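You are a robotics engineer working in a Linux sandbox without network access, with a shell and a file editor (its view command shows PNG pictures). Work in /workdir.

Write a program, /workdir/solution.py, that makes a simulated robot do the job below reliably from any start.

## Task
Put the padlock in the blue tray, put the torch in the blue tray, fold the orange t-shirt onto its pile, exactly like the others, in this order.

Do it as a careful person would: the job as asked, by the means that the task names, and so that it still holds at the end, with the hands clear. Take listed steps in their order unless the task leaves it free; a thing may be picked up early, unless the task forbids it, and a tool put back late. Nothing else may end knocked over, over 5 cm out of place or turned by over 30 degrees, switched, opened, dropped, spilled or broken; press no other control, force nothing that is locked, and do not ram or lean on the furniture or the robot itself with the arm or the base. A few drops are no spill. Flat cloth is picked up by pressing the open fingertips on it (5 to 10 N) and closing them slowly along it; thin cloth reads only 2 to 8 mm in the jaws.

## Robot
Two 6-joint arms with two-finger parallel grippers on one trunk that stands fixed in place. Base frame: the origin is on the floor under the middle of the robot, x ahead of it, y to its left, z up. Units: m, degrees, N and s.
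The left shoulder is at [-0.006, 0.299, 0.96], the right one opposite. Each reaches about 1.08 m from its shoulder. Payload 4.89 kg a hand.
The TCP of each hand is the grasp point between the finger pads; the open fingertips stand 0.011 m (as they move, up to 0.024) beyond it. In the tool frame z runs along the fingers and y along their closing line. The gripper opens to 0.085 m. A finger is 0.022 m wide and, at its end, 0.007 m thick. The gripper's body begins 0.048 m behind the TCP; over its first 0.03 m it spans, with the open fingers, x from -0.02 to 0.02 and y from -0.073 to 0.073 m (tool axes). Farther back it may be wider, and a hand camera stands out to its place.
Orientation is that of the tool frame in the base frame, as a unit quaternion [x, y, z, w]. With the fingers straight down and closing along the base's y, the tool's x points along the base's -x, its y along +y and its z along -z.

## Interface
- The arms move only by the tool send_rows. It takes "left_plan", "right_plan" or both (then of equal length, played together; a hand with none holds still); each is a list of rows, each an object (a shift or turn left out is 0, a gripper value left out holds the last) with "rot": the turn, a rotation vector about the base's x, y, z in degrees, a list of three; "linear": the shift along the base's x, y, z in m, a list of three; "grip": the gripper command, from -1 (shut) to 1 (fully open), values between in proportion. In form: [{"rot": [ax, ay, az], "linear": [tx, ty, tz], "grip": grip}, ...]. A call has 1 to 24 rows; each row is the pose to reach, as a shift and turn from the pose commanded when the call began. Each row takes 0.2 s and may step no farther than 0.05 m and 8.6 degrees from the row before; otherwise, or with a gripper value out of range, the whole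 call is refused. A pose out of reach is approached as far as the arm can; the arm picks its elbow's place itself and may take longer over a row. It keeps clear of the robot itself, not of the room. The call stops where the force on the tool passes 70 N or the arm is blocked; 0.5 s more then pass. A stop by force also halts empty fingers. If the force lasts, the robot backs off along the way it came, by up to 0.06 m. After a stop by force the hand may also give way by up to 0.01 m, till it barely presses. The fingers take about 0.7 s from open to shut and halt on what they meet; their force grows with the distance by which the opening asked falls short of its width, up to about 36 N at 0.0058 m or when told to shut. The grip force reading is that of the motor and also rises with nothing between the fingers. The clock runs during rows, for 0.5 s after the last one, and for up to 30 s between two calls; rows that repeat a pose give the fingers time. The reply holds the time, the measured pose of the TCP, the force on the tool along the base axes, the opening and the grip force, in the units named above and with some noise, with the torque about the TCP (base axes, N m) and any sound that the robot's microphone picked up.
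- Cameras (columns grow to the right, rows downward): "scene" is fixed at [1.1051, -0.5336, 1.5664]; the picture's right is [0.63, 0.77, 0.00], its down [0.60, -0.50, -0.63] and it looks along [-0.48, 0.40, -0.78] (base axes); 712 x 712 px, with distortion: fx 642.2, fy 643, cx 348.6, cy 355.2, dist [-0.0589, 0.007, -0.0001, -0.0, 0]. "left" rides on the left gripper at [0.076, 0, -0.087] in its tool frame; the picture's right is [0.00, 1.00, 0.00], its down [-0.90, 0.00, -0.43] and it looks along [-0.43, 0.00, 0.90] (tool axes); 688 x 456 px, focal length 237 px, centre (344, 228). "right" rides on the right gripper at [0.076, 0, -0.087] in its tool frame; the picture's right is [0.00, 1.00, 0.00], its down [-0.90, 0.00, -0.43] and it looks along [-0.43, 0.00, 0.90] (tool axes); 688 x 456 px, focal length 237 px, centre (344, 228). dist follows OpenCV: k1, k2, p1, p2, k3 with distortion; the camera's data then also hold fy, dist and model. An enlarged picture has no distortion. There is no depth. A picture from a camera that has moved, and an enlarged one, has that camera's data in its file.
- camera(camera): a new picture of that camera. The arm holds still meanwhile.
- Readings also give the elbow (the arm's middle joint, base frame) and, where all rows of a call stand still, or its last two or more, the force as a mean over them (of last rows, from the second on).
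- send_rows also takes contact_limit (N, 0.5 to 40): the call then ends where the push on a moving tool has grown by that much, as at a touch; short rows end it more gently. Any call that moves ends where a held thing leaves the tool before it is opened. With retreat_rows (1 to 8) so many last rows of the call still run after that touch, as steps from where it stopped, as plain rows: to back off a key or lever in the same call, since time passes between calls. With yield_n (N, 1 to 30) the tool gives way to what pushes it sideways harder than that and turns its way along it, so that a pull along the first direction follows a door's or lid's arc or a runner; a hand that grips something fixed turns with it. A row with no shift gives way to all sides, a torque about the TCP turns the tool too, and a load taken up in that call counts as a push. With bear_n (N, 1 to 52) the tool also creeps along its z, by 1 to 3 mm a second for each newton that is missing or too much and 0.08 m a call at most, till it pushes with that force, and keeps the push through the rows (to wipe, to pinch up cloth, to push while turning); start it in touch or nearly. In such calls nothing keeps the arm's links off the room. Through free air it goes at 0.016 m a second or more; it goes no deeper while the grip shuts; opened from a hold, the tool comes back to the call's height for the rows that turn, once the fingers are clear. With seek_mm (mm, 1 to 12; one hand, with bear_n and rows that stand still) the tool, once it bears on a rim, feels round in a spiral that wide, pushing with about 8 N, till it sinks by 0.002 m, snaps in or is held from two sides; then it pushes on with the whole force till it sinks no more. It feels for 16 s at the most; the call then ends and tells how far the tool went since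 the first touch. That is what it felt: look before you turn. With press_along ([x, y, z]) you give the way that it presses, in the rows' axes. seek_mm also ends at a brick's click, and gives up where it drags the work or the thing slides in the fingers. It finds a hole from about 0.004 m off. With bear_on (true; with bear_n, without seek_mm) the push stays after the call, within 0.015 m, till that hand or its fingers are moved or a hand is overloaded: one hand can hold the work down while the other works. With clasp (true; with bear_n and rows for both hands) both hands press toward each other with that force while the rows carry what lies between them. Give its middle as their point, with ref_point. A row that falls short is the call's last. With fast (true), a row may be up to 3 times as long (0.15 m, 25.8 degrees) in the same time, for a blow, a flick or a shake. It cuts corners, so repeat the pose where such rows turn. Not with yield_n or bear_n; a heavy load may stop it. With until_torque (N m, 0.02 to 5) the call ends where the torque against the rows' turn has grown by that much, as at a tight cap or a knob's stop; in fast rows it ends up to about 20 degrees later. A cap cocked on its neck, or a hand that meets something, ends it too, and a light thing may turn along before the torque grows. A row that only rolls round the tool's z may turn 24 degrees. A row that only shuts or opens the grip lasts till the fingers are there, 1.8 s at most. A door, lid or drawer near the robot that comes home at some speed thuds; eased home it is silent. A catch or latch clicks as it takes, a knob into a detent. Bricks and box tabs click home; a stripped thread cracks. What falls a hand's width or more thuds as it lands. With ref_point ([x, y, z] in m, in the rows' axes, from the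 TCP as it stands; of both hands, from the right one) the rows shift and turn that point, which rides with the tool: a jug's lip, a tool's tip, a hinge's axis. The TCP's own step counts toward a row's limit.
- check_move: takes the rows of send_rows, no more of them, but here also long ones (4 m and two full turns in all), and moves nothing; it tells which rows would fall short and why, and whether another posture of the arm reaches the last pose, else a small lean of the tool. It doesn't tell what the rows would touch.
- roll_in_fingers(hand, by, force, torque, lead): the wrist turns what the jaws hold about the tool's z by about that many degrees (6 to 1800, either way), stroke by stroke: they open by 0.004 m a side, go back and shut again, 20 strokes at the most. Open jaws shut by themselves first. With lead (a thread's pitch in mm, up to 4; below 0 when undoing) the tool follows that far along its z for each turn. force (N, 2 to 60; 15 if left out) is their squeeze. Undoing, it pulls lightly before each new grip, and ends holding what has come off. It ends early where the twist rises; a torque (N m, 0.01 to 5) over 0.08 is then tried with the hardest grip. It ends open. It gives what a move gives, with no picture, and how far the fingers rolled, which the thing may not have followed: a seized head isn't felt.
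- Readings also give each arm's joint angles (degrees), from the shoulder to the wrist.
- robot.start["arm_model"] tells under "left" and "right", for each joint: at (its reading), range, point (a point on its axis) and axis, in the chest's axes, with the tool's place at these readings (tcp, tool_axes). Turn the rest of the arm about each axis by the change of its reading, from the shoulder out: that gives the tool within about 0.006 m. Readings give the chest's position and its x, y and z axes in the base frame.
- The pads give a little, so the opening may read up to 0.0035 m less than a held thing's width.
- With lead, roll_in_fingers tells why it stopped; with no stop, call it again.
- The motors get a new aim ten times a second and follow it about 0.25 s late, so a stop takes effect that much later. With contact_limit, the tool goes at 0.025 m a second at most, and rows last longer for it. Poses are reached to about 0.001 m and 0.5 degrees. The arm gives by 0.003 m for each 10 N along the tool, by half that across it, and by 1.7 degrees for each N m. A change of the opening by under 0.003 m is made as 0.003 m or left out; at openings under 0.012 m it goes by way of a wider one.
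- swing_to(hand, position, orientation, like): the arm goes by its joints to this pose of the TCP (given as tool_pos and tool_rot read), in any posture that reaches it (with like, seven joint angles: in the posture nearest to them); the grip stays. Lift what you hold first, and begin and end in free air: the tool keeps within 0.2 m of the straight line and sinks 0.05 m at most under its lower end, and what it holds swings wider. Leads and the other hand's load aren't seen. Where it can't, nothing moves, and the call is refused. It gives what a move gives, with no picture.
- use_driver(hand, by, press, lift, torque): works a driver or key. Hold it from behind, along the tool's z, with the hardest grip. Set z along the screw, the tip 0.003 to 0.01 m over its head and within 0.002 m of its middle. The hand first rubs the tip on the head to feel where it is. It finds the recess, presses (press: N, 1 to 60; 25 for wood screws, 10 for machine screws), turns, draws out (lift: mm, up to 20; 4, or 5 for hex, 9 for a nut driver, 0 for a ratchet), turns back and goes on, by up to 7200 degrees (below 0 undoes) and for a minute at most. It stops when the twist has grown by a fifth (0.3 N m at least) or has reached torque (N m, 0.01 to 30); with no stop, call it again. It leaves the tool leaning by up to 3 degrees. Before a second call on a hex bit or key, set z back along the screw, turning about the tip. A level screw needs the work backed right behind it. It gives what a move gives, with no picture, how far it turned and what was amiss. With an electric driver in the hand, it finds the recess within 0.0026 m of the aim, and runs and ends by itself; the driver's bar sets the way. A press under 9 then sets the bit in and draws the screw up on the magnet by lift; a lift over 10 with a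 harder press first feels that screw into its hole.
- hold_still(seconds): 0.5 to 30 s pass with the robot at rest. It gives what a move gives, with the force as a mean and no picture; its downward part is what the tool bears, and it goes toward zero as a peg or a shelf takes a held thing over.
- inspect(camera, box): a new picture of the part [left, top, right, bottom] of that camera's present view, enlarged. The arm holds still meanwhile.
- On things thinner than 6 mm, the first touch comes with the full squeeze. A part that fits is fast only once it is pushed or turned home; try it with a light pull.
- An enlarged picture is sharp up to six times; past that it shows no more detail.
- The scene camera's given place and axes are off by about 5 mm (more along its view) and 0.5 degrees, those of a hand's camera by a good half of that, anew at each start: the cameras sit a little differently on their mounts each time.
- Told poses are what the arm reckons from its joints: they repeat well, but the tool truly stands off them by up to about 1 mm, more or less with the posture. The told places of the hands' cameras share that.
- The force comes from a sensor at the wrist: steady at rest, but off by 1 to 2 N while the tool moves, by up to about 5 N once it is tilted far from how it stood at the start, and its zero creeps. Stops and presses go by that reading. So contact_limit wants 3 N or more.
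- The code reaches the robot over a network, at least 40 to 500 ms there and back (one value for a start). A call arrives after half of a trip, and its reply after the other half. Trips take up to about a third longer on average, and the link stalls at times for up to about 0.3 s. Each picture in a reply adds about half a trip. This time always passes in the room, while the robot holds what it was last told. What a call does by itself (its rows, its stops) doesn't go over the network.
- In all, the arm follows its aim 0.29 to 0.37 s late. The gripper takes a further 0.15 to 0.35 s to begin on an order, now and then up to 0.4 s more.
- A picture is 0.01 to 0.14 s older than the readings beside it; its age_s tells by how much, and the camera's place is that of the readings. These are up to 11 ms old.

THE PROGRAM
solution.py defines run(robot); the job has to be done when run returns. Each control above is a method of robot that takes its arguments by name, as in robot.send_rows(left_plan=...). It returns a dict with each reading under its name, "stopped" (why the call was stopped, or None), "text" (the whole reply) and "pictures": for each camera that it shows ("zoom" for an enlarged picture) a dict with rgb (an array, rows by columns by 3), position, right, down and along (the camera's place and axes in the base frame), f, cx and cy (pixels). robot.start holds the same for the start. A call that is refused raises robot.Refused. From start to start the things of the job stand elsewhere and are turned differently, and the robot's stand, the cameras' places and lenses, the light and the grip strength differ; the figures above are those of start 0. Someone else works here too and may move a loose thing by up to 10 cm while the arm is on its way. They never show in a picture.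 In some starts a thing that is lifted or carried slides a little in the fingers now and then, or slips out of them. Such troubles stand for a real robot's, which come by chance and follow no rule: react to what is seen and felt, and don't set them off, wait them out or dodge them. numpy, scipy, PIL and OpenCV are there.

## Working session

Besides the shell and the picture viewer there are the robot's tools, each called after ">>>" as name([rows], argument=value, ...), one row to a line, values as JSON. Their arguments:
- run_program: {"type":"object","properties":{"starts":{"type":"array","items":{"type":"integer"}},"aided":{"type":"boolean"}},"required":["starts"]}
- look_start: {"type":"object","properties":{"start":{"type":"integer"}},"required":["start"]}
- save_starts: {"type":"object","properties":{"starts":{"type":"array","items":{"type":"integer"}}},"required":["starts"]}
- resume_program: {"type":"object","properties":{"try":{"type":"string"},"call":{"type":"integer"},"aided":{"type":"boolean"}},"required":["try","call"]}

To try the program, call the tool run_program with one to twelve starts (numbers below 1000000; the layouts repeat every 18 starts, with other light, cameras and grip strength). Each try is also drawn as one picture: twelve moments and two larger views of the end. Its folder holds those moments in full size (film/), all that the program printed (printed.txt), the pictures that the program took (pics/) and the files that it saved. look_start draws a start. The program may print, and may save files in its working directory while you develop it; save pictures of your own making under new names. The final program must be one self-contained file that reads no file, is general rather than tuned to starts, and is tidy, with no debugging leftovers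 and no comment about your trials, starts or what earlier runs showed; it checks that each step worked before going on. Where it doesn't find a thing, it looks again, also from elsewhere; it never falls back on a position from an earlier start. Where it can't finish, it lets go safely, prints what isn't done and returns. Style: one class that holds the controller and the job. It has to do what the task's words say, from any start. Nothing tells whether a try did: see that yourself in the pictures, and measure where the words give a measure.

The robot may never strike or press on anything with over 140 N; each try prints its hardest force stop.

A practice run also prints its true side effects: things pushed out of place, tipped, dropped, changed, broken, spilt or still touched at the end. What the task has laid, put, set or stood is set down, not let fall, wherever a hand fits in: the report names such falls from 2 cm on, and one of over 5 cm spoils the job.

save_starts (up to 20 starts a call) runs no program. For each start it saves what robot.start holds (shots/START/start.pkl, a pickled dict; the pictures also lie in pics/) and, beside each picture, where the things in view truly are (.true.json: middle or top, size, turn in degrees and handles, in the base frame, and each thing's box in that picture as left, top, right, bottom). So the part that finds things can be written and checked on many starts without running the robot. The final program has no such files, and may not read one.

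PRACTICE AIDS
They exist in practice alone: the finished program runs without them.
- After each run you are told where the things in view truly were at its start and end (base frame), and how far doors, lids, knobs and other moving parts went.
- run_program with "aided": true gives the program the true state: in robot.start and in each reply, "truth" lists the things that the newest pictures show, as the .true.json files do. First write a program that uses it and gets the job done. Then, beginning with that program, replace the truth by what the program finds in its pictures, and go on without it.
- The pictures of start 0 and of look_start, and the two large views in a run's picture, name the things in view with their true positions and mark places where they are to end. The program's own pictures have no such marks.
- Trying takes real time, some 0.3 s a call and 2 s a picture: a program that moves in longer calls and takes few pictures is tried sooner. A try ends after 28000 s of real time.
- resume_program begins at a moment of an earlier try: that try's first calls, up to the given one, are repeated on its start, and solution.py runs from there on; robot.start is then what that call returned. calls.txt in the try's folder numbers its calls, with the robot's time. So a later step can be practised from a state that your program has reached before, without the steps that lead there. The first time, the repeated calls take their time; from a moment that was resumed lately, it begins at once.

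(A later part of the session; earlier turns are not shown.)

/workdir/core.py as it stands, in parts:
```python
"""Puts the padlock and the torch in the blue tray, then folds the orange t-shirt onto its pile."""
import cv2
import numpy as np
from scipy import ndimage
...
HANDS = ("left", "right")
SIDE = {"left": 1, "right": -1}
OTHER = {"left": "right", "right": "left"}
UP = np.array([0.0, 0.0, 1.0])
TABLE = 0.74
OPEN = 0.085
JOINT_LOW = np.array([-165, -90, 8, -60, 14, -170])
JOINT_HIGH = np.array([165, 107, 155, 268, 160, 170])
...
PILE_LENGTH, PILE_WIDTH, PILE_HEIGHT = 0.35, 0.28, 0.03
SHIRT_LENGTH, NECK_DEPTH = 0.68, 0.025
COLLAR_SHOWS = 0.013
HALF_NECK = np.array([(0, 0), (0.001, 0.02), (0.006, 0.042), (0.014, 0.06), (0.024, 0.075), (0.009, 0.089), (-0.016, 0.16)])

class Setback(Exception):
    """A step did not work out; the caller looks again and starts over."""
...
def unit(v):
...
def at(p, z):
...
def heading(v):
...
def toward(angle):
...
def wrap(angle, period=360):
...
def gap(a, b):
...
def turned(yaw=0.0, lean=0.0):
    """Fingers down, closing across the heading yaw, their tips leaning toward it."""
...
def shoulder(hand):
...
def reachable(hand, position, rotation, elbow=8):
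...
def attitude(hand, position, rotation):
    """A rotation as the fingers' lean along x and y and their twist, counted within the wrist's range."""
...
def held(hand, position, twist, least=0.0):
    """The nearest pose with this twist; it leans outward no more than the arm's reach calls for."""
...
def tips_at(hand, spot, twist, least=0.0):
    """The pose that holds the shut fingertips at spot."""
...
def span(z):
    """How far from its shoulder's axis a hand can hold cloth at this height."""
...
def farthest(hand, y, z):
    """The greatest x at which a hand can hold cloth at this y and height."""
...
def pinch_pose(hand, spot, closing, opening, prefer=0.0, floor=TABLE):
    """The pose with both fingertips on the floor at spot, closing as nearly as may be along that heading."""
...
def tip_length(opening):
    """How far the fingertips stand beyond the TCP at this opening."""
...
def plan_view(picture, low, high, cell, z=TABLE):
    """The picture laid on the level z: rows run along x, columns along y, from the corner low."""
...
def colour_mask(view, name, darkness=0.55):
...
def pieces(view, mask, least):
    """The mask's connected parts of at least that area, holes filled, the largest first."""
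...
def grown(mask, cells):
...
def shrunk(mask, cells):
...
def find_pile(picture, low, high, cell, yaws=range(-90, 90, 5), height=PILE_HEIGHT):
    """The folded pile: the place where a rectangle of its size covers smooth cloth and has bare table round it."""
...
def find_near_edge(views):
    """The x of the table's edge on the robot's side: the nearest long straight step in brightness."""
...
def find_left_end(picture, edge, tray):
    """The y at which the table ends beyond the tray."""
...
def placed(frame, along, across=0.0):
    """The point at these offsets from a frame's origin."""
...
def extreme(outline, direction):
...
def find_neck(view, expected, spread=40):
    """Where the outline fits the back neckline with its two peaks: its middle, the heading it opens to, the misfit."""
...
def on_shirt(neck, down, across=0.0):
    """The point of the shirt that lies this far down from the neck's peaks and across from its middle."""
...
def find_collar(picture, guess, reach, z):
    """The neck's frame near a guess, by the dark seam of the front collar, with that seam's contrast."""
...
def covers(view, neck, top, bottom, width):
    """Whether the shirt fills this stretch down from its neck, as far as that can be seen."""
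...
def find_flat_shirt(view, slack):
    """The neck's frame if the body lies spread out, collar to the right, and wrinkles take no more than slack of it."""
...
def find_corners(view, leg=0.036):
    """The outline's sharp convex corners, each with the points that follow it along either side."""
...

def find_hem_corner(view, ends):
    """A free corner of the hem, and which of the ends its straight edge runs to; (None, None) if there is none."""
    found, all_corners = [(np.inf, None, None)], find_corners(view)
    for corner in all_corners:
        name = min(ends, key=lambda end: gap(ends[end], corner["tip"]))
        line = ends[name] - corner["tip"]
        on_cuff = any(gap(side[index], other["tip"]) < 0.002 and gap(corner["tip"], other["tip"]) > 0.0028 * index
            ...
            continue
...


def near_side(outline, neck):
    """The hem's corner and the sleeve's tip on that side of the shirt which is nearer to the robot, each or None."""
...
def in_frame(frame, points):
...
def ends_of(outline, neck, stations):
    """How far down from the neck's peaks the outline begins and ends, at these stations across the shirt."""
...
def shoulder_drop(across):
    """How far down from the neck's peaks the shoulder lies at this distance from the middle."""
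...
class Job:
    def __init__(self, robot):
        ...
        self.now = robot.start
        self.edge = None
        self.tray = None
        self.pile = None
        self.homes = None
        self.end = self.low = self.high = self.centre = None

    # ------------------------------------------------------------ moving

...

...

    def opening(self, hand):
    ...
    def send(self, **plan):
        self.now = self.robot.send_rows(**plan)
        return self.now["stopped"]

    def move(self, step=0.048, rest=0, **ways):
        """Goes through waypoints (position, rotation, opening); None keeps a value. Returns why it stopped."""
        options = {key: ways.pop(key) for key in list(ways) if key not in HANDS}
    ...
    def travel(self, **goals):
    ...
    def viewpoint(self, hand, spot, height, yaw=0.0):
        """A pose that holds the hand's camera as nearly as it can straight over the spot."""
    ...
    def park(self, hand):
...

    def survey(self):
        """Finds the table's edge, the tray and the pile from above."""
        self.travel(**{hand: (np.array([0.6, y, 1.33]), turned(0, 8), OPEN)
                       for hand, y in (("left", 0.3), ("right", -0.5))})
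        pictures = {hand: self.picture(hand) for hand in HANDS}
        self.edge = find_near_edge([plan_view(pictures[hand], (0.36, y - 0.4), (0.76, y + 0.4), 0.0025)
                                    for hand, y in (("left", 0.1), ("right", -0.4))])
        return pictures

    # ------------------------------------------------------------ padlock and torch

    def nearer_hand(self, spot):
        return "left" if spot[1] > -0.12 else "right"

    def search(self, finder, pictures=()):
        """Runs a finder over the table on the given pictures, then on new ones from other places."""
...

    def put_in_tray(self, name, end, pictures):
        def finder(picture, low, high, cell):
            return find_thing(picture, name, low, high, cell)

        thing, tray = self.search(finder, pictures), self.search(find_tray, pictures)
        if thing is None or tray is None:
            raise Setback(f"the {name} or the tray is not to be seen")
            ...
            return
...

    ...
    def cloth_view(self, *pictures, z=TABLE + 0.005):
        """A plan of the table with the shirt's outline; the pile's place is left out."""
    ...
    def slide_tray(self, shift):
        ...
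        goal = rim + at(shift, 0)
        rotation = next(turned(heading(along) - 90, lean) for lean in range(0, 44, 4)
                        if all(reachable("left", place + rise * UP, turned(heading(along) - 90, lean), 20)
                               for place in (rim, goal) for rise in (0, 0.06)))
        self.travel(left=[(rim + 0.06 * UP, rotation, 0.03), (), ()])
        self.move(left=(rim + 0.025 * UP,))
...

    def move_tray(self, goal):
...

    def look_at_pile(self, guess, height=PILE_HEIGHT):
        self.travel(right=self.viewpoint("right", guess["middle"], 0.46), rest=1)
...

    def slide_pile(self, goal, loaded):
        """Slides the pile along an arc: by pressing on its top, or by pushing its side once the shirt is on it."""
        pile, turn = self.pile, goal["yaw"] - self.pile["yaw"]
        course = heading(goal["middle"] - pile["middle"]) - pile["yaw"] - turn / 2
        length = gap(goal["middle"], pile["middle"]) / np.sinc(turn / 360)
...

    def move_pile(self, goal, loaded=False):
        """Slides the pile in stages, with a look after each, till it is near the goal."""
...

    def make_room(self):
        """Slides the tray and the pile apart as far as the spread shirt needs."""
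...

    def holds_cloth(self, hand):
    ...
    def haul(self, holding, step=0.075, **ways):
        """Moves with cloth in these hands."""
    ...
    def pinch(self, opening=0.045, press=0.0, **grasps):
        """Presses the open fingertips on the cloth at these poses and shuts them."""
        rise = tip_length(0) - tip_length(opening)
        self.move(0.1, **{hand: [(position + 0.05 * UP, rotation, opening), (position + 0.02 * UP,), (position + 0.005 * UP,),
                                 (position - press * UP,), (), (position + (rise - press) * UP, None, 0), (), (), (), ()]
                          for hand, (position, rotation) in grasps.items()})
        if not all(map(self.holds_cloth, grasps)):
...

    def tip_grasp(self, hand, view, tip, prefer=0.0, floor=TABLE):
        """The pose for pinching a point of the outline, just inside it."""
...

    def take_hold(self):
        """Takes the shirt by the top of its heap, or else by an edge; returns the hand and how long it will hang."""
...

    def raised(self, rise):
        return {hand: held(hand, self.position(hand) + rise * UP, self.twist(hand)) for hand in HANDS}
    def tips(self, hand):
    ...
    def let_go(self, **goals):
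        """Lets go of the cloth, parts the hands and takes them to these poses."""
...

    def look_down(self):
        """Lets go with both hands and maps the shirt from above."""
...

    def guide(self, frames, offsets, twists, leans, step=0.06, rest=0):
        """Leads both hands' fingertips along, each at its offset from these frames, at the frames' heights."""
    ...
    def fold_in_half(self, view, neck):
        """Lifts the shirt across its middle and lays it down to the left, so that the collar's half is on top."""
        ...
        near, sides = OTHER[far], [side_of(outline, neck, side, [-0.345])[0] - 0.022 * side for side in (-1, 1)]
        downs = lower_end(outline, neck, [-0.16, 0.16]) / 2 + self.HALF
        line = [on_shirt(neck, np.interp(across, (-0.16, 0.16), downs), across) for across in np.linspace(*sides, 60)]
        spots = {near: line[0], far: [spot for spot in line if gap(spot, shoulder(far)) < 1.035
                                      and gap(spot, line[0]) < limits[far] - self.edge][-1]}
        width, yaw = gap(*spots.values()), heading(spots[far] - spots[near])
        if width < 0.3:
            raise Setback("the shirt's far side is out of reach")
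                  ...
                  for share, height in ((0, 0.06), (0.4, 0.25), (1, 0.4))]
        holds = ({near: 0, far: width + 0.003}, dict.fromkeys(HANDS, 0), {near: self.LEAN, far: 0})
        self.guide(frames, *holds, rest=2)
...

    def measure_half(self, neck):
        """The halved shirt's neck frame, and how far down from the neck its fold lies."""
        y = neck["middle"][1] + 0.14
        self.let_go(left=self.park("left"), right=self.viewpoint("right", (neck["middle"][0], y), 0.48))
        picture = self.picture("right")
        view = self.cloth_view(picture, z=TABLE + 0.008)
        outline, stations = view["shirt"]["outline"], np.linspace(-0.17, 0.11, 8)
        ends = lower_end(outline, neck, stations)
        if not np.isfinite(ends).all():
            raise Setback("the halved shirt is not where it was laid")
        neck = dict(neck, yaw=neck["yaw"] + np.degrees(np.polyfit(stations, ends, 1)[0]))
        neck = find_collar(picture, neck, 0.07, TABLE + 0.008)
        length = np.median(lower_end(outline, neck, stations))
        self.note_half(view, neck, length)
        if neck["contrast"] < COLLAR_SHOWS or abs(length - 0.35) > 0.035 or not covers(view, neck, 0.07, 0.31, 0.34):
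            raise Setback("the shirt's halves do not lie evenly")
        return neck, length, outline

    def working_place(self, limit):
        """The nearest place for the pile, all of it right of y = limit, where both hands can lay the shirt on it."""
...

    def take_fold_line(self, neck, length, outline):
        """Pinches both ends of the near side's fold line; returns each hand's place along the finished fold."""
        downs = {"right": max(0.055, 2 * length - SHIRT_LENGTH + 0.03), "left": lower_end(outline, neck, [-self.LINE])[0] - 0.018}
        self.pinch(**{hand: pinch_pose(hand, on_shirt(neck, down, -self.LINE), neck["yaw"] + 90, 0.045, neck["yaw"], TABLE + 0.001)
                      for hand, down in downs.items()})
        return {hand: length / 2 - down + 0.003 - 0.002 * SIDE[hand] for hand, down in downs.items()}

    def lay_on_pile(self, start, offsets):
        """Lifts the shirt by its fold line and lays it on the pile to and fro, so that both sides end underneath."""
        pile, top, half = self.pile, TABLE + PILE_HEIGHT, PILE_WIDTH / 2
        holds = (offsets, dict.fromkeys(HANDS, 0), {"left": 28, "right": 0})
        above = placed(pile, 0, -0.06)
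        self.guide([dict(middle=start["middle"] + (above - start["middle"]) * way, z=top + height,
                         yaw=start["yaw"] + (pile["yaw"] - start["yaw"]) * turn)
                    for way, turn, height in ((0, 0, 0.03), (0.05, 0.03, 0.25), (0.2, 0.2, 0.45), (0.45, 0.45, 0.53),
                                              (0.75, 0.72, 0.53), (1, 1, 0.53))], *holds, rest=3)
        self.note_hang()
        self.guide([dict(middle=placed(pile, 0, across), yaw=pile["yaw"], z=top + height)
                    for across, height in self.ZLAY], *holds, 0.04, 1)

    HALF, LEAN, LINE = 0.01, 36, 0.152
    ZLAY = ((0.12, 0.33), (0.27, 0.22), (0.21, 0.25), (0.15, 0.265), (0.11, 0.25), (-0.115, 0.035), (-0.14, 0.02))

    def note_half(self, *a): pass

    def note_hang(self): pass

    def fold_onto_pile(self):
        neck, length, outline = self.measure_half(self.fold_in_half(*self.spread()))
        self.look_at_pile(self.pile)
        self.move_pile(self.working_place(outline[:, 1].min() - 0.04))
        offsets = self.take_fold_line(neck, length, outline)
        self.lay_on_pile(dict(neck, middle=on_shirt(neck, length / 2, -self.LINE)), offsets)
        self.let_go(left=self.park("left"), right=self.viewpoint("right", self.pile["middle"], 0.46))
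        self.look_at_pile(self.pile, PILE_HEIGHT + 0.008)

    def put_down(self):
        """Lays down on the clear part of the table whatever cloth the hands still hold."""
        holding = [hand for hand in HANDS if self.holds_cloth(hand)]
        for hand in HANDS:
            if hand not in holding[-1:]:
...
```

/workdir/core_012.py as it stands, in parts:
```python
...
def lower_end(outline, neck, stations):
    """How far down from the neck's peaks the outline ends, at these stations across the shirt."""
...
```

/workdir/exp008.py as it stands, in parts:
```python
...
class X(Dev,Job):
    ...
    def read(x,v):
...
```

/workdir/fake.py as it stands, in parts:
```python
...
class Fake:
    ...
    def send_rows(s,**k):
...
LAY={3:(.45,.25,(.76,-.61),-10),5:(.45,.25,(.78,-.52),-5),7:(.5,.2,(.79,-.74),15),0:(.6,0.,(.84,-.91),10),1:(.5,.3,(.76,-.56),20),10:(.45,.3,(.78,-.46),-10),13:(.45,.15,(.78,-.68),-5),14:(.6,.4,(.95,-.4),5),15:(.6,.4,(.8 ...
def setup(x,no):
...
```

```bash
cd /workdir; cat > /tmp/p2.py <<'E'
s=open('/workdir/core.py').read()
def cut(a,b,new):
    global s
    i=s.index(a); j=s.index(b,i) if b else len(s); s=s[:i]+new+s[j:]
def rep(a,b):
    global s
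    assert s.count(a)==1,(a,s.count(a)); s=s.replace(a,b)
rep('''def find_hem_corner(view, ends):
    """A free corner of the hem, and which of the ends its straight edge runs to; (None, None) if there is none."""
    found, all_corners = [(np.inf, None, None)], find_corners(view)
''','''def find_hem_corner(view, ends, neck):
    """A free corner of the hem, and which of the ends its straight edge runs to; (None, None) if there is none."""
    all_corners = [corner for corner in find_corners(view) if neck is None or gap(corner["tip"], neck["middle"]) > 0.12]
    found = [(np.inf, None, None)]
''')
rep('''COLLAR_SHOWS = 0.013
''','''COLLAR_SHOWS, NECK_FITS = 0.013, 0.0046
FOLD_LINE = 0.152
TO_AND_FRO = ((0.12, 0.33), (0.27, 0.22), (0.21, 0.25), (0.15, 0.265), (0.11, 0.25), (-0.115, 0.035), (-0.14, 0.02))
''')
rep('''        self.end = self.low = self.high = self.centre = None
''','''        self.end = self.low = self.high = self.centre = None
        self.loaded = False
''')
cut('''    def survey(self):''','''    # ------------------------------------------------------------ padlock''','''    def survey(self):
        """Finds the table's edges, the tray and the pile from above; returns the pictures."""
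        self.travel(**{hand: (np.array([0.6, y, 1.33]), turned(0, 8), OPEN)
                       for hand, y in (("left", 0.3), ("right", -0.5))})
        pictures = [self.picture(hand) for hand in HANDS]
        self.edge = find_near_edge([plan_view(picture, (0.36, y - 0.4), (0.76, y + 0.4), 0.0025)
                                    for picture, y in zip(pictures, (0.1, -0.4))])
        self.pile = self.search(lambda picture, low, high, _: find_pile(picture, (low[0], -1.25), high, 0.005), pictures[::-1])
        self.tray = self.search(find_tray, pictures)
        if self.pile is None or self.tray is None:
            raise Setback("the tray or the pile is not to be seen")
        self.end = find_left_end(pictures[0], self.edge, self.tray)
        return pictures

''')
cut('''    def look_at_pile(''','''    def slide_pile(''','''    def look_at_pile(self, guess):
        """Finds the pile near a guess; returns the picture."""
        self.travel(right=self.viewpoint("right", guess["middle"], 0.46, guess["yaw"] + 90), rest=1)
        picture, height = self.picture("right"), PILE_HEIGHT + 0.008 * self.loaded
        low, high = guess["middle"] - 0.34, guess["middle"] + 0.34
        rough = find_pile(picture, low, high, 0.005, guess["yaw"] + np.arange(-45, 46, 5), height)
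        if rough is None:
            raise Setback("the pile is not to be seen")
        self.pile = find_pile(picture, low, high, 0.0025, rough["yaw"] + np.arange(-4, 5), height) or rough
        return picture

''')
rep('def slide_pile(self, goal, loaded):','def slide_pile(self, goal):')
rep('''        pile, turn = self.pile, goal["yaw"] - self.pile["yaw"]
        course''','''        pile, loaded, turn = self.pile, self.loaded, goal["yaw"] - self.pile["yaw"]
        course''')
cut('''    def move_pile(''','''    def make_room(''','''    def move_pile(self, goal):
        """Slides the pile in stages, with a look after each, till it is near the goal."""
        for _ in range(6):
            offset, turn = goal["middle"] - self.pile["middle"], goal["yaw"] - self.pile["yaw"]
            if np.linalg.norm(offset) < (0.024 if self.loaded else 0.018):
                break
            share = 0.6 if self.loaded and np.linalg.norm(offset) > 0.15 else 1
            self.look_at_pile(self.slide_pile(dict(middle=self.pile["middle"] + share * offset, yaw=self.pile["yaw"] + share * turn)))

''')
cut('''    def take_hold(self):''','''    def raised(self''','''    def within_reach(self, view, hand):
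        """The points of the shirt's outline that this hand can pinch on the table."""
        outline = view["shirt"]["outline"]
        return outline[(outline[:, 0] > self.edge + 0.025) & (np.linalg.norm(outline - shoulder(hand)[:2], axis=1) < 1.03)]

    def take_heap(self, pictures):
        """Takes the shirt with the right hand by the top of its heap, if it lies in one."""
        view = self.cloth_view(*pictures, z=TABLE + 0.07)
        mask = view["shirt"]["mask"]
        middle = (view["x"][mask].mean(), view["y"][mask].mean())
        if view["shirt"]["area"] > 0.07 or gap(middle, shoulder("right")) > 1.0:
            return False
        position, rotation = pinch_pose("right", middle, 90, 0.06, floor=TABLE + 0.075)
        self.travel(left=self.park("left"), right=(position + 0.14 * UP, rotation, 0.06))
        self.travel(right=[(position + 0.09 * UP,), (position + 0.045 * UP,), (position + 0.015 * UP,),
                           (position,), (position + 0.002 * UP, None, 0), (), (), (), ()])
        return self.holds_cloth("right")

    def take_tip(self, view, tip, hands=HANDS):
        """Pinches a point of the outline with the first of these hands that reaches it; returns that hand."""
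        for hand in hands:
            if gap(tip, shoulder(hand)) < 1.01:
                grasp = self.tip_grasp(hand, view, tip)
                self.travel(**{hand: held(hand, grasp[0] + 0.15 * UP, attitude(hand, *grasp)[2]), OTHER[hand]: self.park(OTHER[hand])})
                self.pinch(**{hand: grasp})
                return hand
        raise Setback("the shirt is out of reach")

    def take_lowest(self, hand, taker, length):
        """Lets the shirt hang from a hand, trails its lowest end on the table and pinches that end with the taker."""
        side, other = SIDE[hand], OTHER[hand]
        x = self.edge + 0.1
        limit = 0.42 - np.sqrt(0.8 ** 2 - (x - 0.06) ** 2)
        top = np.array([x, side * max(side * self.centre - 0.15, limit), 1.56])
        z = TABLE + length - 0.24

        def fits(place):
            return self.low - 0.1 < place[1] < self.high - 0.14 and gap(place, shoulder(hand)) < span(z) - 0.02

        options = [(far, angle) for far in np.arange(0.15, 0.46, 0.02) for angle in range(0, 80, 5)
                   if fits(top + far * toward(side * angle))]
        far, angle = max(options, key=lambda option: option[0] + 0.002 * option[1], default=(0.15, 0))
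        direction = toward(side * angle)
        here = self.position(hand)
        way = [here + 0.06 * UP, at(here * 0.3 + top * 0.7, 1.1), top, top,
               at(top + 0.12 * far * direction, TABLE + length + 0.04), at(top + 0.8 * far * direction, z), at(top + far * direction, z)]
        twists = np.interp(range(7), (0, 2), (self.twist(hand), heading(top - shoulder(hand))))
        away = (np.array([0.55, top[1] - 0.48 * side, 1.15]), turned(40 * side, 10))
        self.haul([hand], 0.085, **{hand: [held(hand, place, twist) for place, twist in zip(way, twists)],
                                    other: [(None, None, OPEN), away, (), (), (), (),
                                            self.viewpoint(other, top - 0.02 * direction, 0.36, 40 * side)]}, rest=1)
        view = self.cloth_view(self.picture(other))
        position, rotation = self.tip_grasp(taker, view, extreme(view["shirt"]["outline"], -direction))
        if taker == hand:
            place = at(np.maximum(way[-1][:2] - 0.06 * direction[:2], (0, self.low + 0.08)), TABLE + 0.09)
            self.travel(**{hand: held(hand, place, self.twist(hand)), other: self.park(other)})
            self.let_go(**{hand: (position + 0.14 * UP, rotation, 0.045)})
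        self.pinch(**{taker: (position, rotation)})

    def pair(self, x, z, width, margin=0.0):
        """Poses that hold the fingertips side by side, as far out as both reach; they turn with the line between them."""
        y = self.centre
        x = min(x, 0.06 - margin + np.sqrt(span(z) ** 2 - (abs(0.42 - width / 2) + abs(y)) ** 2))
        turn = wrap(90 - heading(self.tips("left") - self.tips("right")))
        return {hand: tips_at(hand, np.array([x, y + side * width / 2, z]), np.clip(self.twist(hand) + turn, -100, 100))
                for hand, side in SIDE.items()}

    def haul_pair(self, *pairs, rest=0):
        self.haul(HANDS, rest=rest, **{hand: [pair[hand] for pair in pairs] for hand in HANDS})

    def held_width(self):
        return np.linalg.norm(self.tips("left") - self.tips("right"))

    def stretch(self):
        """Lifts the shirt between the hands and draws them apart till it is taut; returns the width to hold it at."""
        width = min(0.68, self.held_width() - 0.02)
        self.haul_pair(self.raised(0.06), self.pair(self.edge + 0.16, 1.08, width), self.pair(self.edge - 0.01, 1.33, width), rest=1)
        extra = np.array([0, 0.84 - self.held_width(), 0]) / 2
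        self.move(**{hand: (self.position(hand) + side * extra,) for hand, side in SIDE.items()}, contact_limit=3)
        if not all(map(self.holds_cloth, HANDS)):
            raise Setback("the shirt slipped out of the jaws")
        return self.held_width() - 0.02

''')
cut('''    def look_down(self):''','''    def guide(self''','''    def look_down(self, y):
        """Lets go with both hands and maps the shirt from above, on either side of y."""
        self.let_go(**{hand: self.viewpoint(hand, (self.edge + 0.25, y + 0.19 * side), 0.48, 90 * side)
                       for hand, side in SIDE.items()})
        pictures = {hand: self.picture(hand) for hand in HANDS}
        return dict(self.cloth_view(*pictures.values()), pictures=pictures)

    def lay_by_ends(self, hand, length, sleeve=False):
        """From any hold to a sleeve in the right hand and the opposite hem corner in the left; lays the shirt so."""
        if not sleeve:
            self.take_lowest(hand, "right", length)
        self.take_lowest("right", "left", 0.72)
        width = self.stretch()
        self.haul_pair(self.pair(self.edge - 0.02, 1.18, width), self.pair(self.edge + 0.49, TABLE + 0.035, width, 0.02), rest=1)

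    def lay_by_side(self, view, hem, sleeve):
        """Takes a hem corner and the sleeve of its side, and draws the shirt over the table's edge and flat onto it."""
        edge, prefer = self.edge, wrap(heading(hem - sleeve) - 90)
        self.pinch(left=self.tip_grasp("left", view, hem, prefer + 30), right=self.tip_grasp("right", view, sleeve, prefer - 30))
        width = self.stretch()
        far = np.clip(farthest("left", self.centre, TABLE) + 0.08, edge + 0.47, edge + 0.52)
        far = min(far, self.pair(far, TABLE + 0.026, width)["left"][0][0] + 0.02)
        self.haul_pair(*(self.pair(x, TABLE + height, width) for x, height in (
            (edge - 0.06, 0.56), (edge - 0.05, 0.36), (edge + 0.12, 0.19), (far - 0.08, 0.066), (far, 0.026))), rest=1)

    def lay_again(self, view):
        """Lays the shirt out anew by the best points that its outline shows; False if it shows none."""
        outlines = {hand: self.within_reach(view, hand) for hand in HANDS}
        if not all(map(len, outlines.values())):
            return False
        ends = {hand: extreme(outlines[hand], (1, side)) for hand, side in SIDE.items()}
        neck = find_neck(view, 0, 180)
        neck = neck if neck["misfit"] < NECK_FITS else None
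        corner, joined = find_hem_corner(view, ends, neck)
        hem, sleeve = (near_side(outlines["left"], neck)[0], near_side(outlines["right"], neck)[1]) if neck else (None, None)
        if (hem is not None and sleeve is not None and abs(wrap(neck["yaw"] + 110)) < 55
                and (joined != "left" or gap(corner, hem) < 0.1)):
            self.lay_by_side(view, hem, sleeve)
        elif joined == "left" and gap(corner, ends["right"]) > 0.4:
            self.lay_by_side(view, corner, ends["right"])
        elif corner is not None:
            self.lay_by_ends(self.take_tip(view, corner), 0.76)
        elif sleeve is not None:
            self.lay_by_ends(self.take_tip(view, sleeve, ["right"]), 0.76, True)
        else:
            return False
        return True

    def lay_afresh(self, view):
        """Takes the shirt by the top of its heap, or else by the point that stands out most, and lays it by its ends."""
        if self.take_heap(view["pictures"].values()):
            return self.lay_by_ends("right", 0.52)
        outline = view["shirt"]["outline"]
        near = np.min([np.linalg.norm(outline - shoulder(hand)[:2], axis=1) for hand in HANDS], axis=0) < 1.0
        points = outline[near & (outline[:, 0] > self.edge + 0.025)]
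        if not len(points):
            raise Setback("the shirt is out of reach")
        self.lay_by_ends(self.take_tip(view, points[np.argmax(np.linalg.norm(points - outline.mean(axis=0), axis=1))]), 0.72)

    def spread(self):
        """Lays the shirt out till it is flat and face up, its collar to the right; returns the view and the neck's frame."""
        failures = 0
        for count in range(18):
            view = self.look_down(self.centre)
            neck = find_flat_shirt(view, 0.02 + 0.004 * count)
            if neck and find_collar(view["pictures"]["right"], neck, 0.025, TABLE + 0.005)["contrast"] > COLLAR_SHOWS:
                return view, neck
            try:
                if failures > 1 or view["shirt"]["area"] < 0.085 or not self.lay_again(view):
                    self.lay_afresh(view)
                failures = 0
            except Setback:
                failures += 1
                self.put_down()
        raise Setback("the shirt does not come to lie flat")

''')
rep('''        downs = lower_end(outline, neck, [-0.16, 0.16]) / 2 + self.HALF
        line = [on_shirt(neck, np.interp(across, (-0.16, 0.16), downs), across) for across in np.linspace(*sides, 60)]
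''','''        downs = (sum(ends_of(outline, neck, (-0.15, 0.15))) - shoulder_drop(0.15)) / 2 + 0.01
        line = [on_shirt(neck, np.interp(across, (-0.15, 0.15), downs), across) for across in np.linspace(*sides, 60)]
''')
rep('{near: self.LEAN, far: 0}','{near: 36, far: 0}')
rep('if width < 0.3:','if width < 0.27:')
cut('''    def measure_half(''','''    def working_place(''','''    def measure_half(self, neck):
        """The halved shirt's neck frame, how far down from the neck its fold lies, and its outline."""
        pictures = self.look_down(neck["middle"][1] + 0.15)["pictures"]
        view = self.cloth_view(*pictures.values(), z=TABLE + 0.008)
        outline, stations = view["shirt"]["outline"], np.linspace(-0.17, 0.11, 8)
        folds = ends_of(outline, neck, stations)[1]
        if not np.isfinite(folds).all():
            raise Setback("the halved shirt is not where it was laid")
        neck = dict(neck, yaw=neck["yaw"] + np.degrees(np.polyfit(stations, folds, 1)[0]))
        neck = find_collar(pictures["right"], neck, 0.07, TABLE + 0.008)
        length = np.median(ends_of(outline, neck, stations)[1])
        if neck["contrast"] < COLLAR_SHOWS or abs(length - 0.353) > 0.025 or not covers(view, neck, 0.07, 0.31, 0.34):
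            raise Setback("the shirt's halves do not lie evenly")
        return neck, length, outline

''')
cut('''    def take_fold_line(''',None,'''    def take_fold_line(self, neck, length, outline):
        """Pinches both ends of the near side's fold line; returns each hand's place along the finished fold."""
        top, bottom = np.ravel(ends_of(outline, neck, [-FOLD_LINE]))
        downs = {"right": max(0.058, top + 0.022, 2 * length - SHIRT_LENGTH + 0.03), "left": bottom - 0.018}
        self.pinch(**{hand: pinch_pose(hand, on_shirt(neck, down, -FOLD_LINE), neck["yaw"] + 90, 0.045, neck["yaw"], TABLE + 0.001)
                      for hand, down in downs.items()})
        return {hand: length / 2 - down + 0.015 - 0.002 * SIDE[hand] for hand, down in downs.items()}

    def lay_on_pile(self, start, offsets):
        """Lifts the shirt by its fold line and lays it on the pile to and fro, so that both sides end underneath."""
        pile, top = self.pile, TABLE + PILE_HEIGHT
        holds = (offsets, dict.fromkeys(HANDS, 0), {"left": 28, "right": 0})
        above = placed(pile, 0, -0.06)
        self.guide([dict(middle=start["middle"] + (above - start["middle"]) * way, z=top + height,
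                         yaw=start["yaw"] + (pile["yaw"] - start["yaw"]) * turn)
                    for way, turn, height in ((0, 0, 0.03), (0.05, 0.03, 0.25), (0.2, 0.2, 0.45), (0.45, 0.45, 0.53),
                                              (0.75, 0.72, 0.53), (1, 1, 0.53))], *holds, rest=3)
        self.loaded = True
        self.guide([dict(middle=placed(pile, 0, across), yaw=pile["yaw"], z=top + height)
                    for across, height in TO_AND_FRO], *holds, 0.04, 1)
        self.let_go(left=self.park("left"), right=held("right", at(pile["middle"], 1.1), self.twist("right")))

    def fold_error(self):
        """By how much the laid shirt stands out over its pile, or its collar is off the place of the others'."""
        pile, z = self.pile, TABLE + PILE_HEIGHT + 0.008
        picture = self.look_at_pile(pile)
        view = plan_view(picture, pile["middle"] - 0.32, pile["middle"] + 0.32, 0.002, z)
        points = in_frame(pile, pieces(view, shrunk(grown(colour_mask(view, "cloth"), 1), 1), 0.02)[0]["outline"]) - (0.008, 0)
        beyond = (np.abs(points) - (0.179, 0.1415)).max()
        collar = find_collar(picture, dict(pile, middle=placed(pile, 0.165)), 0.05, z)
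        if collar["contrast"] < COLLAR_SHOWS:
            return np.inf
        return max(beyond, np.abs(in_frame(pile, collar["middle"]) - (0.165, 0)).max())

    def fold_onto_pile(self):
        """Halves the spread shirt, brings the pile within both hands' reach and lays the shirt on it."""
        guess = self.fold_in_half(*self.spread())
        for last in (False, True):
            neck, length, outline = self.measure_half(guess)
            self.look_at_pile(self.pile)
            self.move_pile(self.working_place(outline[:, 1].min() - 0.04))
            try:
                offsets = self.take_fold_line(neck, length, outline)
                break
            except Setback:
                if last:
                    raise
        self.lay_on_pile(dict(neck, middle=on_shirt(neck, length / 2, -FOLD_LINE)), offsets)

    def put_down(self):
        """Lets go of the cloth; what hangs from a hand or lies on the pile is first laid on the clear part of the table."""
        holding = [hand for hand in HANDS if self.holds_cloth(hand) and (self.loaded or self.tips(hand)[2] > TABLE + 0.02)]
        self.let_go(**{hand: self.park(hand) for hand in HANDS if hand not in holding[-1:]})
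        if self.loaded and not holding:
            position, rotation = pinch_pose("right", placed(self.pile, 0.1, -0.1), 90, 0.045, floor=TABLE + PILE_HEIGHT + 0.004)
            self.pinch(right=(position, rotation))
            holding = ["right"]
        for hand in holding[-1:]:
            y, twist, here = min(0.12, self.high - 0.22), self.twist(hand), self.position(hand)
            self.move(0.075, **{hand: [held(hand, place, twist) for place in (
                here + 0.06 * UP, at(here, max(here[2], 1.2)), np.array([self.edge + 0.12, y, 1.48]), np.array([self.edge + 0.3, y, 0.82]))]})
            self.let_go(**{hand: self.park(hand)})
        self.loaded = False

    def put_back(self):
        """Returns the pile and the tray to where they stood."""
        self.let_go(left=self.park("left"))
        self.move_pile(self.homes["pile"])
        self.travel(right=self.park("right"))
        self.move_tray(self.homes["tray"]["middle"])
        self.travel(left=self.park("left"))

    # ------------------------------------------------------------ the job

    def fold_shirt(self):
        """Folds the shirt onto its pile, anew if it does not lie neatly; returns whether it does."""
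        for count in range(5):
            try:
                if count:
                    self.put_down()
                self.make_room()
                self.fold_onto_pile()
                if self.fold_error() < self.TOLERANCE + 0.002 * count:
                    return True
            except Setback:
                continue
        return False

    TOLERANCE = 0.03

    def work(self):
        pictures = self.survey()
        for name, end in (("padlock", 1), ("torch", -1)):
            for count in range(8):
                try:
                    self.put_in_tray(name, end, () if count else pictures)
                    break
                except Setback:
                    continue
            else:
                raise Setback(f"the {name} is not in the tray")
        neat = self.fold_shirt()
        self.put_back()
        if not neat:
            raise Setback("the shirt is not folded neatly")


def run(robot):
    try:
        Job(robot).work()
    except Setback as setback:
        print("Not done:", setback)
''')
open('/workdir/core.py','w').write(s)
E
python3 /tmp/p2.py; python3 -c "import core"; grep -n "press" core.py
```

```text
860:        """Slides the pile along an arc: by pressing on its top, or by pushing its side once the shirt is on it."""
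933:    def pinch(self, opening=0.045, press=0.0, **grasps):
937:                                 (position - press * UP,), (), (position + (rise - press) * UP, None, 0), (), (), (), ()]
```

```bash
cd /workdir; cat > /tmp/p3.py <<'E'
s=open('/workdir/core.py').read()
def cut(a,b,new):
    global s
    i=s.index(a); j=s.index(b,i) if b else len(s); s=s[:i]+new+s[j:]
def rep(a,b):
    global s
    assert s.count(a)==1,(a,s.count(a)); s=s.replace(a,b)
rep('''        self.now = self.robot.send_rows(**plan)
''','''        try:
            self.now = self.robot.send_rows(**plan)
        except self.robot.Refused as refusal:
            raise Setback(f"a move was refused ({refusal})") from refusal
''')
rep('''FOLD_LINE = 0.152
''','''FOLD_LINE, NEAT = 0.152, 0.03
PATIENCE = 1200
''')
rep('def pinch(self, opening=0.045, press=0.0, **grasps):','def pinch(self, **grasps):')
rep('rise = tip_length(0) - tip_length(opening)','rise = tip_length(0) - tip_length(PINCH)')
rep('''        self.move(0.1, **{hand: [(position + 0.05 * UP, rotation, opening), (position + 0.02 * UP,), (position + 0.005 * UP,),
                                 (position - press * UP,), (), (position + (rise - press) * UP, None, 0), (), (), (), ()]
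                          for hand, (position, rotation) in grasps.items()})''',
'''        self.travel(**{hand: [(position + 0.05 * UP, rotation, PINCH), (position + 0.02 * UP,), (position + 0.005 * UP,),
                              (position,), (), (position + rise * UP, None, 0), (), (), (), ()]
                       for hand, (position, rotation) in grasps.items()})''')
rep('OPEN = 0.085\n','OPEN, PINCH = 0.085, 0.045\n')
s=s.replace('+ 90, 0.045,','+ 90, PINCH,').replace('rotation, 0.045)','rotation, PINCH)')
rep('''    def tip_grasp(self, hand, view, tip, prefer=0.0, floor=TABLE):''','''    def tip_grasp(self, hand, view, tip, prefer=0.0):''')
rep('PINCH, prefer, floor)','PINCH, prefer)')
rep('''        rotation = next(turned(heading(along) - 90, lean) for lean in range(0, 44, 4)
                        if all(reachable("left", place + rise * UP, turned(heading(along) - 90, lean), 20)
                               for place in (rim, goal) for rise in (0, 0.06)))
''','''        for lean in range(0, 44, 4):
            rotation = turned(heading(along) - 90, lean)
            if all(reachable("left", place + rise * UP, rotation, 20) for place in (rim, goal) for rise in (0, 0.06)):
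                break
        else:
            raise Setback("the tray is out of reach")
''')
rep('''        spots = {near: line[0], far: [spot for spot in line if gap(spot, shoulder(far)) < 1.035
                                      and gap(spot, line[0]) < limits[far] - self.edge][-1]}
''','''        reached = [spot for spot in line if gap(spot, shoulder(far)) < 1.035 and gap(spot, line[0]) < limits[far] - self.edge]
        spots = {near: line[0], far: (reached or line[:1])[-1]}
''')
rep('''        failures = 0
        for count in range(18):
''','''        failures = 0
        for count in itertools.takewhile(self.has_time, itertools.count()):
''')
rep('import cv2\n','import itertools\n\nimport cv2\n')
cut('''    def put_down(self):''',None,'''    def put_down(self):
        """Lets go of the cloth; what hangs from a hand is first laid on the clear part of the table."""
        holding = [hand for hand in HANDS if self.holds_cloth(hand) and self.tips(hand)[2] > TABLE + 0.02][-1:]
        self.let_go(**{hand: self.park(hand) for hand in HANDS if hand not in holding})
        for hand in holding:
            y, twist, here = min(0.12, self.high - 0.22), self.twist(hand), self.position(hand)
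            way = (at(here, max(here[2], 1.2)), np.array([self.edge + 0.12, y, 1.48]), np.array([self.edge + 0.3, y, 0.82]))
            self.move(0.075, **{hand: [held(hand, place, twist) for place in way]})
            self.loaded = False
            self.let_go(**{hand: self.park(hand)})

    def clear_pile(self):
        """Takes a badly laid shirt off the pile by a shoulder."""
        for along, across in ((0.1, -0.1), (0.1, 0.1), (0, 0)):
            grasp = pinch_pose("right", placed(self.pile, along, across), 90, PINCH, floor=TABLE + PILE_HEIGHT + 0.002)
            self.let_go(right=(grasp[0] + 0.1 * UP, grasp[1], PINCH))
            with contextlib.suppress(Setback):
                self.pinch(right=grasp)
                break
        self.put_down()
        self.loaded = False

    def put_back(self):
        """Returns the pile and the tray to where they stood."""
        self.put_down()
        self.look_at_pile(self.pile)
        self.move_pile(self.homes["pile"])
        self.travel(right=self.park("right"))
        self.move_tray(self.homes["tray"]["middle"])
        self.travel(left=self.park("left"))
        if gap(self.pile["middle"], self.homes["pile"]["middle"]) > 0.04:
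            raise Setback("the pile is not back in its place")

    # ------------------------------------------------------------ the job

    def fold_shirt(self, count):
        if count:
            self.put_down()
        if self.loaded:
            self.clear_pile()
        self.make_room()
        self.fold_onto_pile()
        if self.fold_error() > NEAT:
            raise Setback("the shirt does not lie neatly on its pile")

    def has_time(self, _=None):
        return self.now["time_s"] < PATIENCE

    def attempt(self, what, step, times):
        """Repeats a step till it works; if it never does, prints what is not done and returns False."""
        for count in range(times):
            try:
                step(count)
                return True
            except Setback as setback:
                reason = setback
            if not self.has_time():
                break
        print(f"Not done: {what} ({reason}).")
        return False

    def work(self):
        steps = [("finding the things on the table", lambda count: self.survey(), 2),
                 ("putting the padlock in the tray", lambda count: self.put_in_tray("padlock", 1, count), 8),
                 ("putting the torch in the tray", lambda count: self.put_in_tray("torch", -1, count), 8),
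                 ("folding the shirt onto its pile", self.fold_shirt, 8)]
        while steps and self.attempt(*steps.pop(0)):
            pass
        for what, *_ in steps:
            print(f"Not done: {what}.")
        if self.homes:
            self.attempt("returning the pile and the tray", lambda count: self.put_back(), 3)


def run(robot):
    Job(robot).work()
''')
rep('import itertools\n','import contextlib\nimport itertools\n')
rep('''        """Finds the table's edges, the tray and the pile from above; returns the pictures."""''','''        """Finds the table's edges, the tray and the pile from above."""''')
rep('''        pictures = [self.picture(hand) for hand in HANDS]
        self.edge''','''        self.overview = pictures = [self.picture(hand) for hand in HANDS]
        self.edge''')
rep('''self.edge, self.tray)
        return pictures
''','''self.edge, self.tray)
''')
rep('''    def put_in_tray(self, name, end, pictures):
''','''    def put_in_tray(self, name, end, count):
''')
rep('''        thing, tray = self.search(finder, pictures), self.search(find_tray, pictures)
''','''        pictures = () if count else self.overview
        thing, tray = self.search(finder, pictures), self.search(find_tray, pictures)
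''')
cut('''        self.edge = None
''','''    # ------------------------------------------------------------ moving''','''        self.overview = []
        self.tray = self.pile = self.homes = None
        self.edge = self.end = None
        self.low = self.high = self.centre = None
        self.loaded = False

''')
open('/workdir/core.py','w').write(s)
E
python3 /tmp/p3.py; cat > dry.py <<'E'
"""dry.py MODE [layout]: MODE = sequence of views after the heap: N,H (diagonals), n,h (mirrored), T (face down)"""
import sys; sys.path.insert(0,'/workdir')
import os,time; os.chdir('/tmp')
from fake import *
import core, traceback
HALF=[(0,.025),(.042,.019),(.076,0),(.089,.016),(.208,.058),(.358,.168),(.285,.303),(.235,.283),(.235,.675)]
SH=np.array(HALF+[(-u,v) for u,v in HALF[:0:-1]])
def render(x,*polys,lim=None):
    low=np.array((x.edge-.1,x.low-.3)); X,Y=np.meshgrid(np.arange(low[0],x.edge+.7,.0025),np.arange(low[1],x.high+.2,.0025),indexing='ij')
    m=np.zeros(X.shape,np.uint8)
    for poly in polys: cv2.fillPoly(m,[np.rint((np.array(poly)-low)/.0025)[:,::-1].astype(np.int32)],1)
    m=m>0; v=dict(low=low,cell=.0025,x=X,y=Y,seen=X>x.edge); m&=v['seen']
    if lim: m&=lim(X,Y)
    v['known']=shrunk(v['seen'],4); v['shirt']=pieces(v,m,.004)[0]; return v
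def diagonal(x,A,mirror):
    B=np.array((-.225,.665)); A=np.array(A); d=unit(B-A); q=SH-(A+B)/2; a,b=q@d,q@(-d[1],d[0]); a=a*(-1 if mirror else 1)
    return render(x,*[np.column_stack([x.last+sg*b,x.centre+a]) for sg in(1,-1)],lim=lambda X,Y:X<x.last+.01)
G={}
core.find_collar=lambda p,g,r,z: dict(g,contrast=.005 if G['v']=='T' else .03)
class Y(Job):
    def picture(s,c): return None
    def look_closely(s,h,f,r,z): s.travel(**{h:s.viewpoint(h,r['middle'],z)}); return r
    def look_at_pile(s,g): s.travel(right=s.viewpoint('right',g['middle'],.46,g['yaw']+90),rest=1); s.pile=dict(s.pile,**g)
    def fold_error(s): s.look_at_pile(s.pile); return 0
    def working_place(s,l):
        s.wp=super().working_place(l); return s.wp
    def lay_on_pile(s,*a): s.at=s.pile; super().lay_on_pile(*a)
    def fold_in_half(s,*a): s.g=super().fold_in_half(*a); s.w=gap(s.tips('left'),s.tips('right')); return s.g
    def put_down(s):
        e=sys.exc_info()[1]
        if e: print('   SB',e,[q.name for q in traceback.extract_tb(e.__traceback__)])
        super().put_down()
    def cloth_view(s,*a,**k):
        st=[f.name for f in traceback.extract_stack()]; e,c=s.edge,s.centre
        if 'take_lowest' in st:
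            h=[h for h in HANDS if s.opening(h)<.02][0]; p=s.position(h)[:2]; t=np.array([e+.08,c-.17*SIDE[h]]); return render(s,[t,p+(.05,0),p-(.05,0)])
        ts=lambda ax,y:np.column_stack([ax+SH[:,0],y+SH[:,1]])
        if 'measure_half' in st: ax,y=s.g['middle']; return render(s,ts(ax,y-.025),lim=lambda X,Y:Y<y+.325)
        if 'look_down' in st: G['v']=G['q'].pop(0) if G['q'] else 'F'
        v=G['v']
        if v=='0': m=np.array([e+.3,s.low+.3]); return render(s,m+[(.1,.1),(.1,-.1),(-.1,-.1),(-.1,.1)])
        if v in 'Nn': return diagonal(s,(.34,.17),v=='n')
        if v in 'Hh':
            sg=1 if v=='H' else -1; f=s.last; return render(s,[(f,c+sg*.36),(f-.37,c+sg*.11),(f-.2,c-sg*.2),(f-.26,c-sg*.22),(f-.26,c-sg*.36),(f,c-sg*.36)])
        return render(s,ts(s.last-.2,c-.35),lim=lambda X,Y:X<s.last+.02)
    def look_down(s,*a):
        s.last=((s.tips('left')+s.tips('right'))/2)[0]; return super().look_down(*a)
    def move(s,*a,**k):
        if k.get('contact_limit')==3:
            w=.76 if 'lay_by_ends' in [f.name for f in traceback.extract_stack()] else .6
            k={h:(s.position(h)+(0,sd*(w-s.held_width())/2,0),) for h,sd in SIDE.items()}
        return super().move(*a,**k)
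MODE=sys.argv[1]
for no in (sorted(LAY) if len(sys.argv)<3 else map(int,sys.argv[2:])):
    G['q']=list('0'+MODE)
    f=Fake(); f.Refused=KeyError; x=Y(f); x.no=no; setup(x,no); t=f.t; t0=time.process_time(); x.wp=x.at=x.g=x.pile; x.w=0
    try: x.fold_shirt(0); x.put_back()
    except Setback as e: print('SB',e,[q.name for q in traceback.extract_tb(e.__traceback__)][1:])
    W={}
    for w in f.warn:
        k=(w[0],w[1])
        if k not in W or (w[1]=='clear' and w[2]<W[k][0]): W[k]=w[2:]
    r=lambda q:(*q['middle'].round(2).tolist(),round(q['yaw']))
    print(no,'e%.2f c%.2f'%(x.edge,x.centre),'t',round(f.t-t),'w%.2f ax%.2f'%(x.w,x.g['middle'][0]-x.edge),r(x.wp),r(x.at),str(W).replace('np.float64',''))
E
time python3 dry.py NT
```

```text
0 e0.60 c-0.26 t 211 w0.35 ax0.20 (0.79, -0.51, -50) (0.79, -0.51, -46) {('fold_in_half', 'clear'): ((0.006), [0.62, -0.26, 0.81], [0.97, -0.26, 0.81])}
1 e0.50 c0.00 t 203 w0.40 ax0.26 (0.68, -0.31, 0) (0.68, -0.31, 0) {}
2 e0.50 c-0.06 t 206 w0.37 ax0.27 (0.68, -0.31, 0) (0.68, -0.31, 0) {('fold_in_half', 'clear'): ((0.028), [0.97, -0.06, 0.81], [0.61, -0.06, 0.81])}
3 e0.45 c-0.01 t 198 w0.41 ax0.27 (0.66, -0.36, -10) (0.66, -0.36, -10) {}
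4 e0.55 c-0.11 t 213 w0.34 ax0.25 (0.76, -0.34, -18) (0.76, -0.34, -18) {('fold_in_half', 'clear'): ((-0.001), [0.94, -0.11, 0.81], [0.61, -0.11, 0.81])}
5 e0.45 c-0.01 t 196 w0.41 ax0.27 (0.64, -0.35, -5) (0.64, -0.35, -5) {}
6 e0.55 c-0.11 t 201 w0.34 ax0.25 (0.76, -0.34, -18) (0.76, -0.34, -18) {('fold_in_half', 'clear'): ((-0.001), [0.94, -0.11, 0.81], [0.61, -0.11, 0.81])}
7 e0.50 c-0.06 t 206 w0.37 ax0.27 (0.68, -0.31, 0) (0.68, -0.31, 0) {('fold_in_half', 'clear'): ((0.028), [0.97, -0.06, 0.81], [0.61, -0.06, 0.81])}
8 e0.45 c-0.11 t 201 w0.39 ax0.27 (0.64, -0.35, -5) (0.64, -0.35, -5) {}
9 e0.55 c0.07 t 200 w0.38 ax0.25 (0.73, -0.28, 0) (0.73, -0.28, 0) {('lay_by_side', 'clear'): ((0.024), [1.03, 0.44, 0.77], [0.6, 0.21, 0.77])}
10 e0.45 c0.00 t 197 w0.41 ax0.27 (0.66, -0.36, -10) (0.66, -0.36, -10) {}
12 e0.45 c0.11 t 192 w0.41 ax0.27 (0.64, -0.31, 5) (0.64, -0.31, 5) {}
13 e0.45 c-0.11 t 203 w0.39 ax0.27 (0.64, -0.35, -5) (0.64, -0.35, -5) {}
14 e0.60 c0.08 t 195 w0.38 ax0.21 (0.78, -0.25, 0) (0.78, -0.25, 0) {('take_heap', 'right'): ([0.89, -0.09, 1.0], None)}
15 e0.60 c0.08 t 187 w0.38 ax0.21 (0.78, -0.25, 0) (0.78, -0.25, 0) {('take_heap', 'right'): ([0.89, -0.11, 1.0], None)}
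16 e0.60 c0.20 t 185 w0.38 ax0.21 (0.81, -0.25, -5) (0.81, -0.25, -5) {('take_heap', 'right'): ([0.9, 0.06, 0.98], None)}
17 e0.55 c0.17 t 197 w0.41 ax0.21 (0.76, -0.24, 5) (0.76, -0.24, 5) {('take_heap', 'right'): ([0.84, 0.01, 1.0], None), ('let_go', 'right'): ([0.63, 0.33, 0.9], None), ('lay_by_side', 'clear'): ((-0.014), [1.03, 0.54, 0.78], [0.6, 0.31, 0.78]), ('stretch', 'clear'): ((0.016), [1.03, 0.54, 0.8], [0.6, 0.31, 0.79])}
real	0m13.823s
user	0m12.361s
sys	0m1.640s
```

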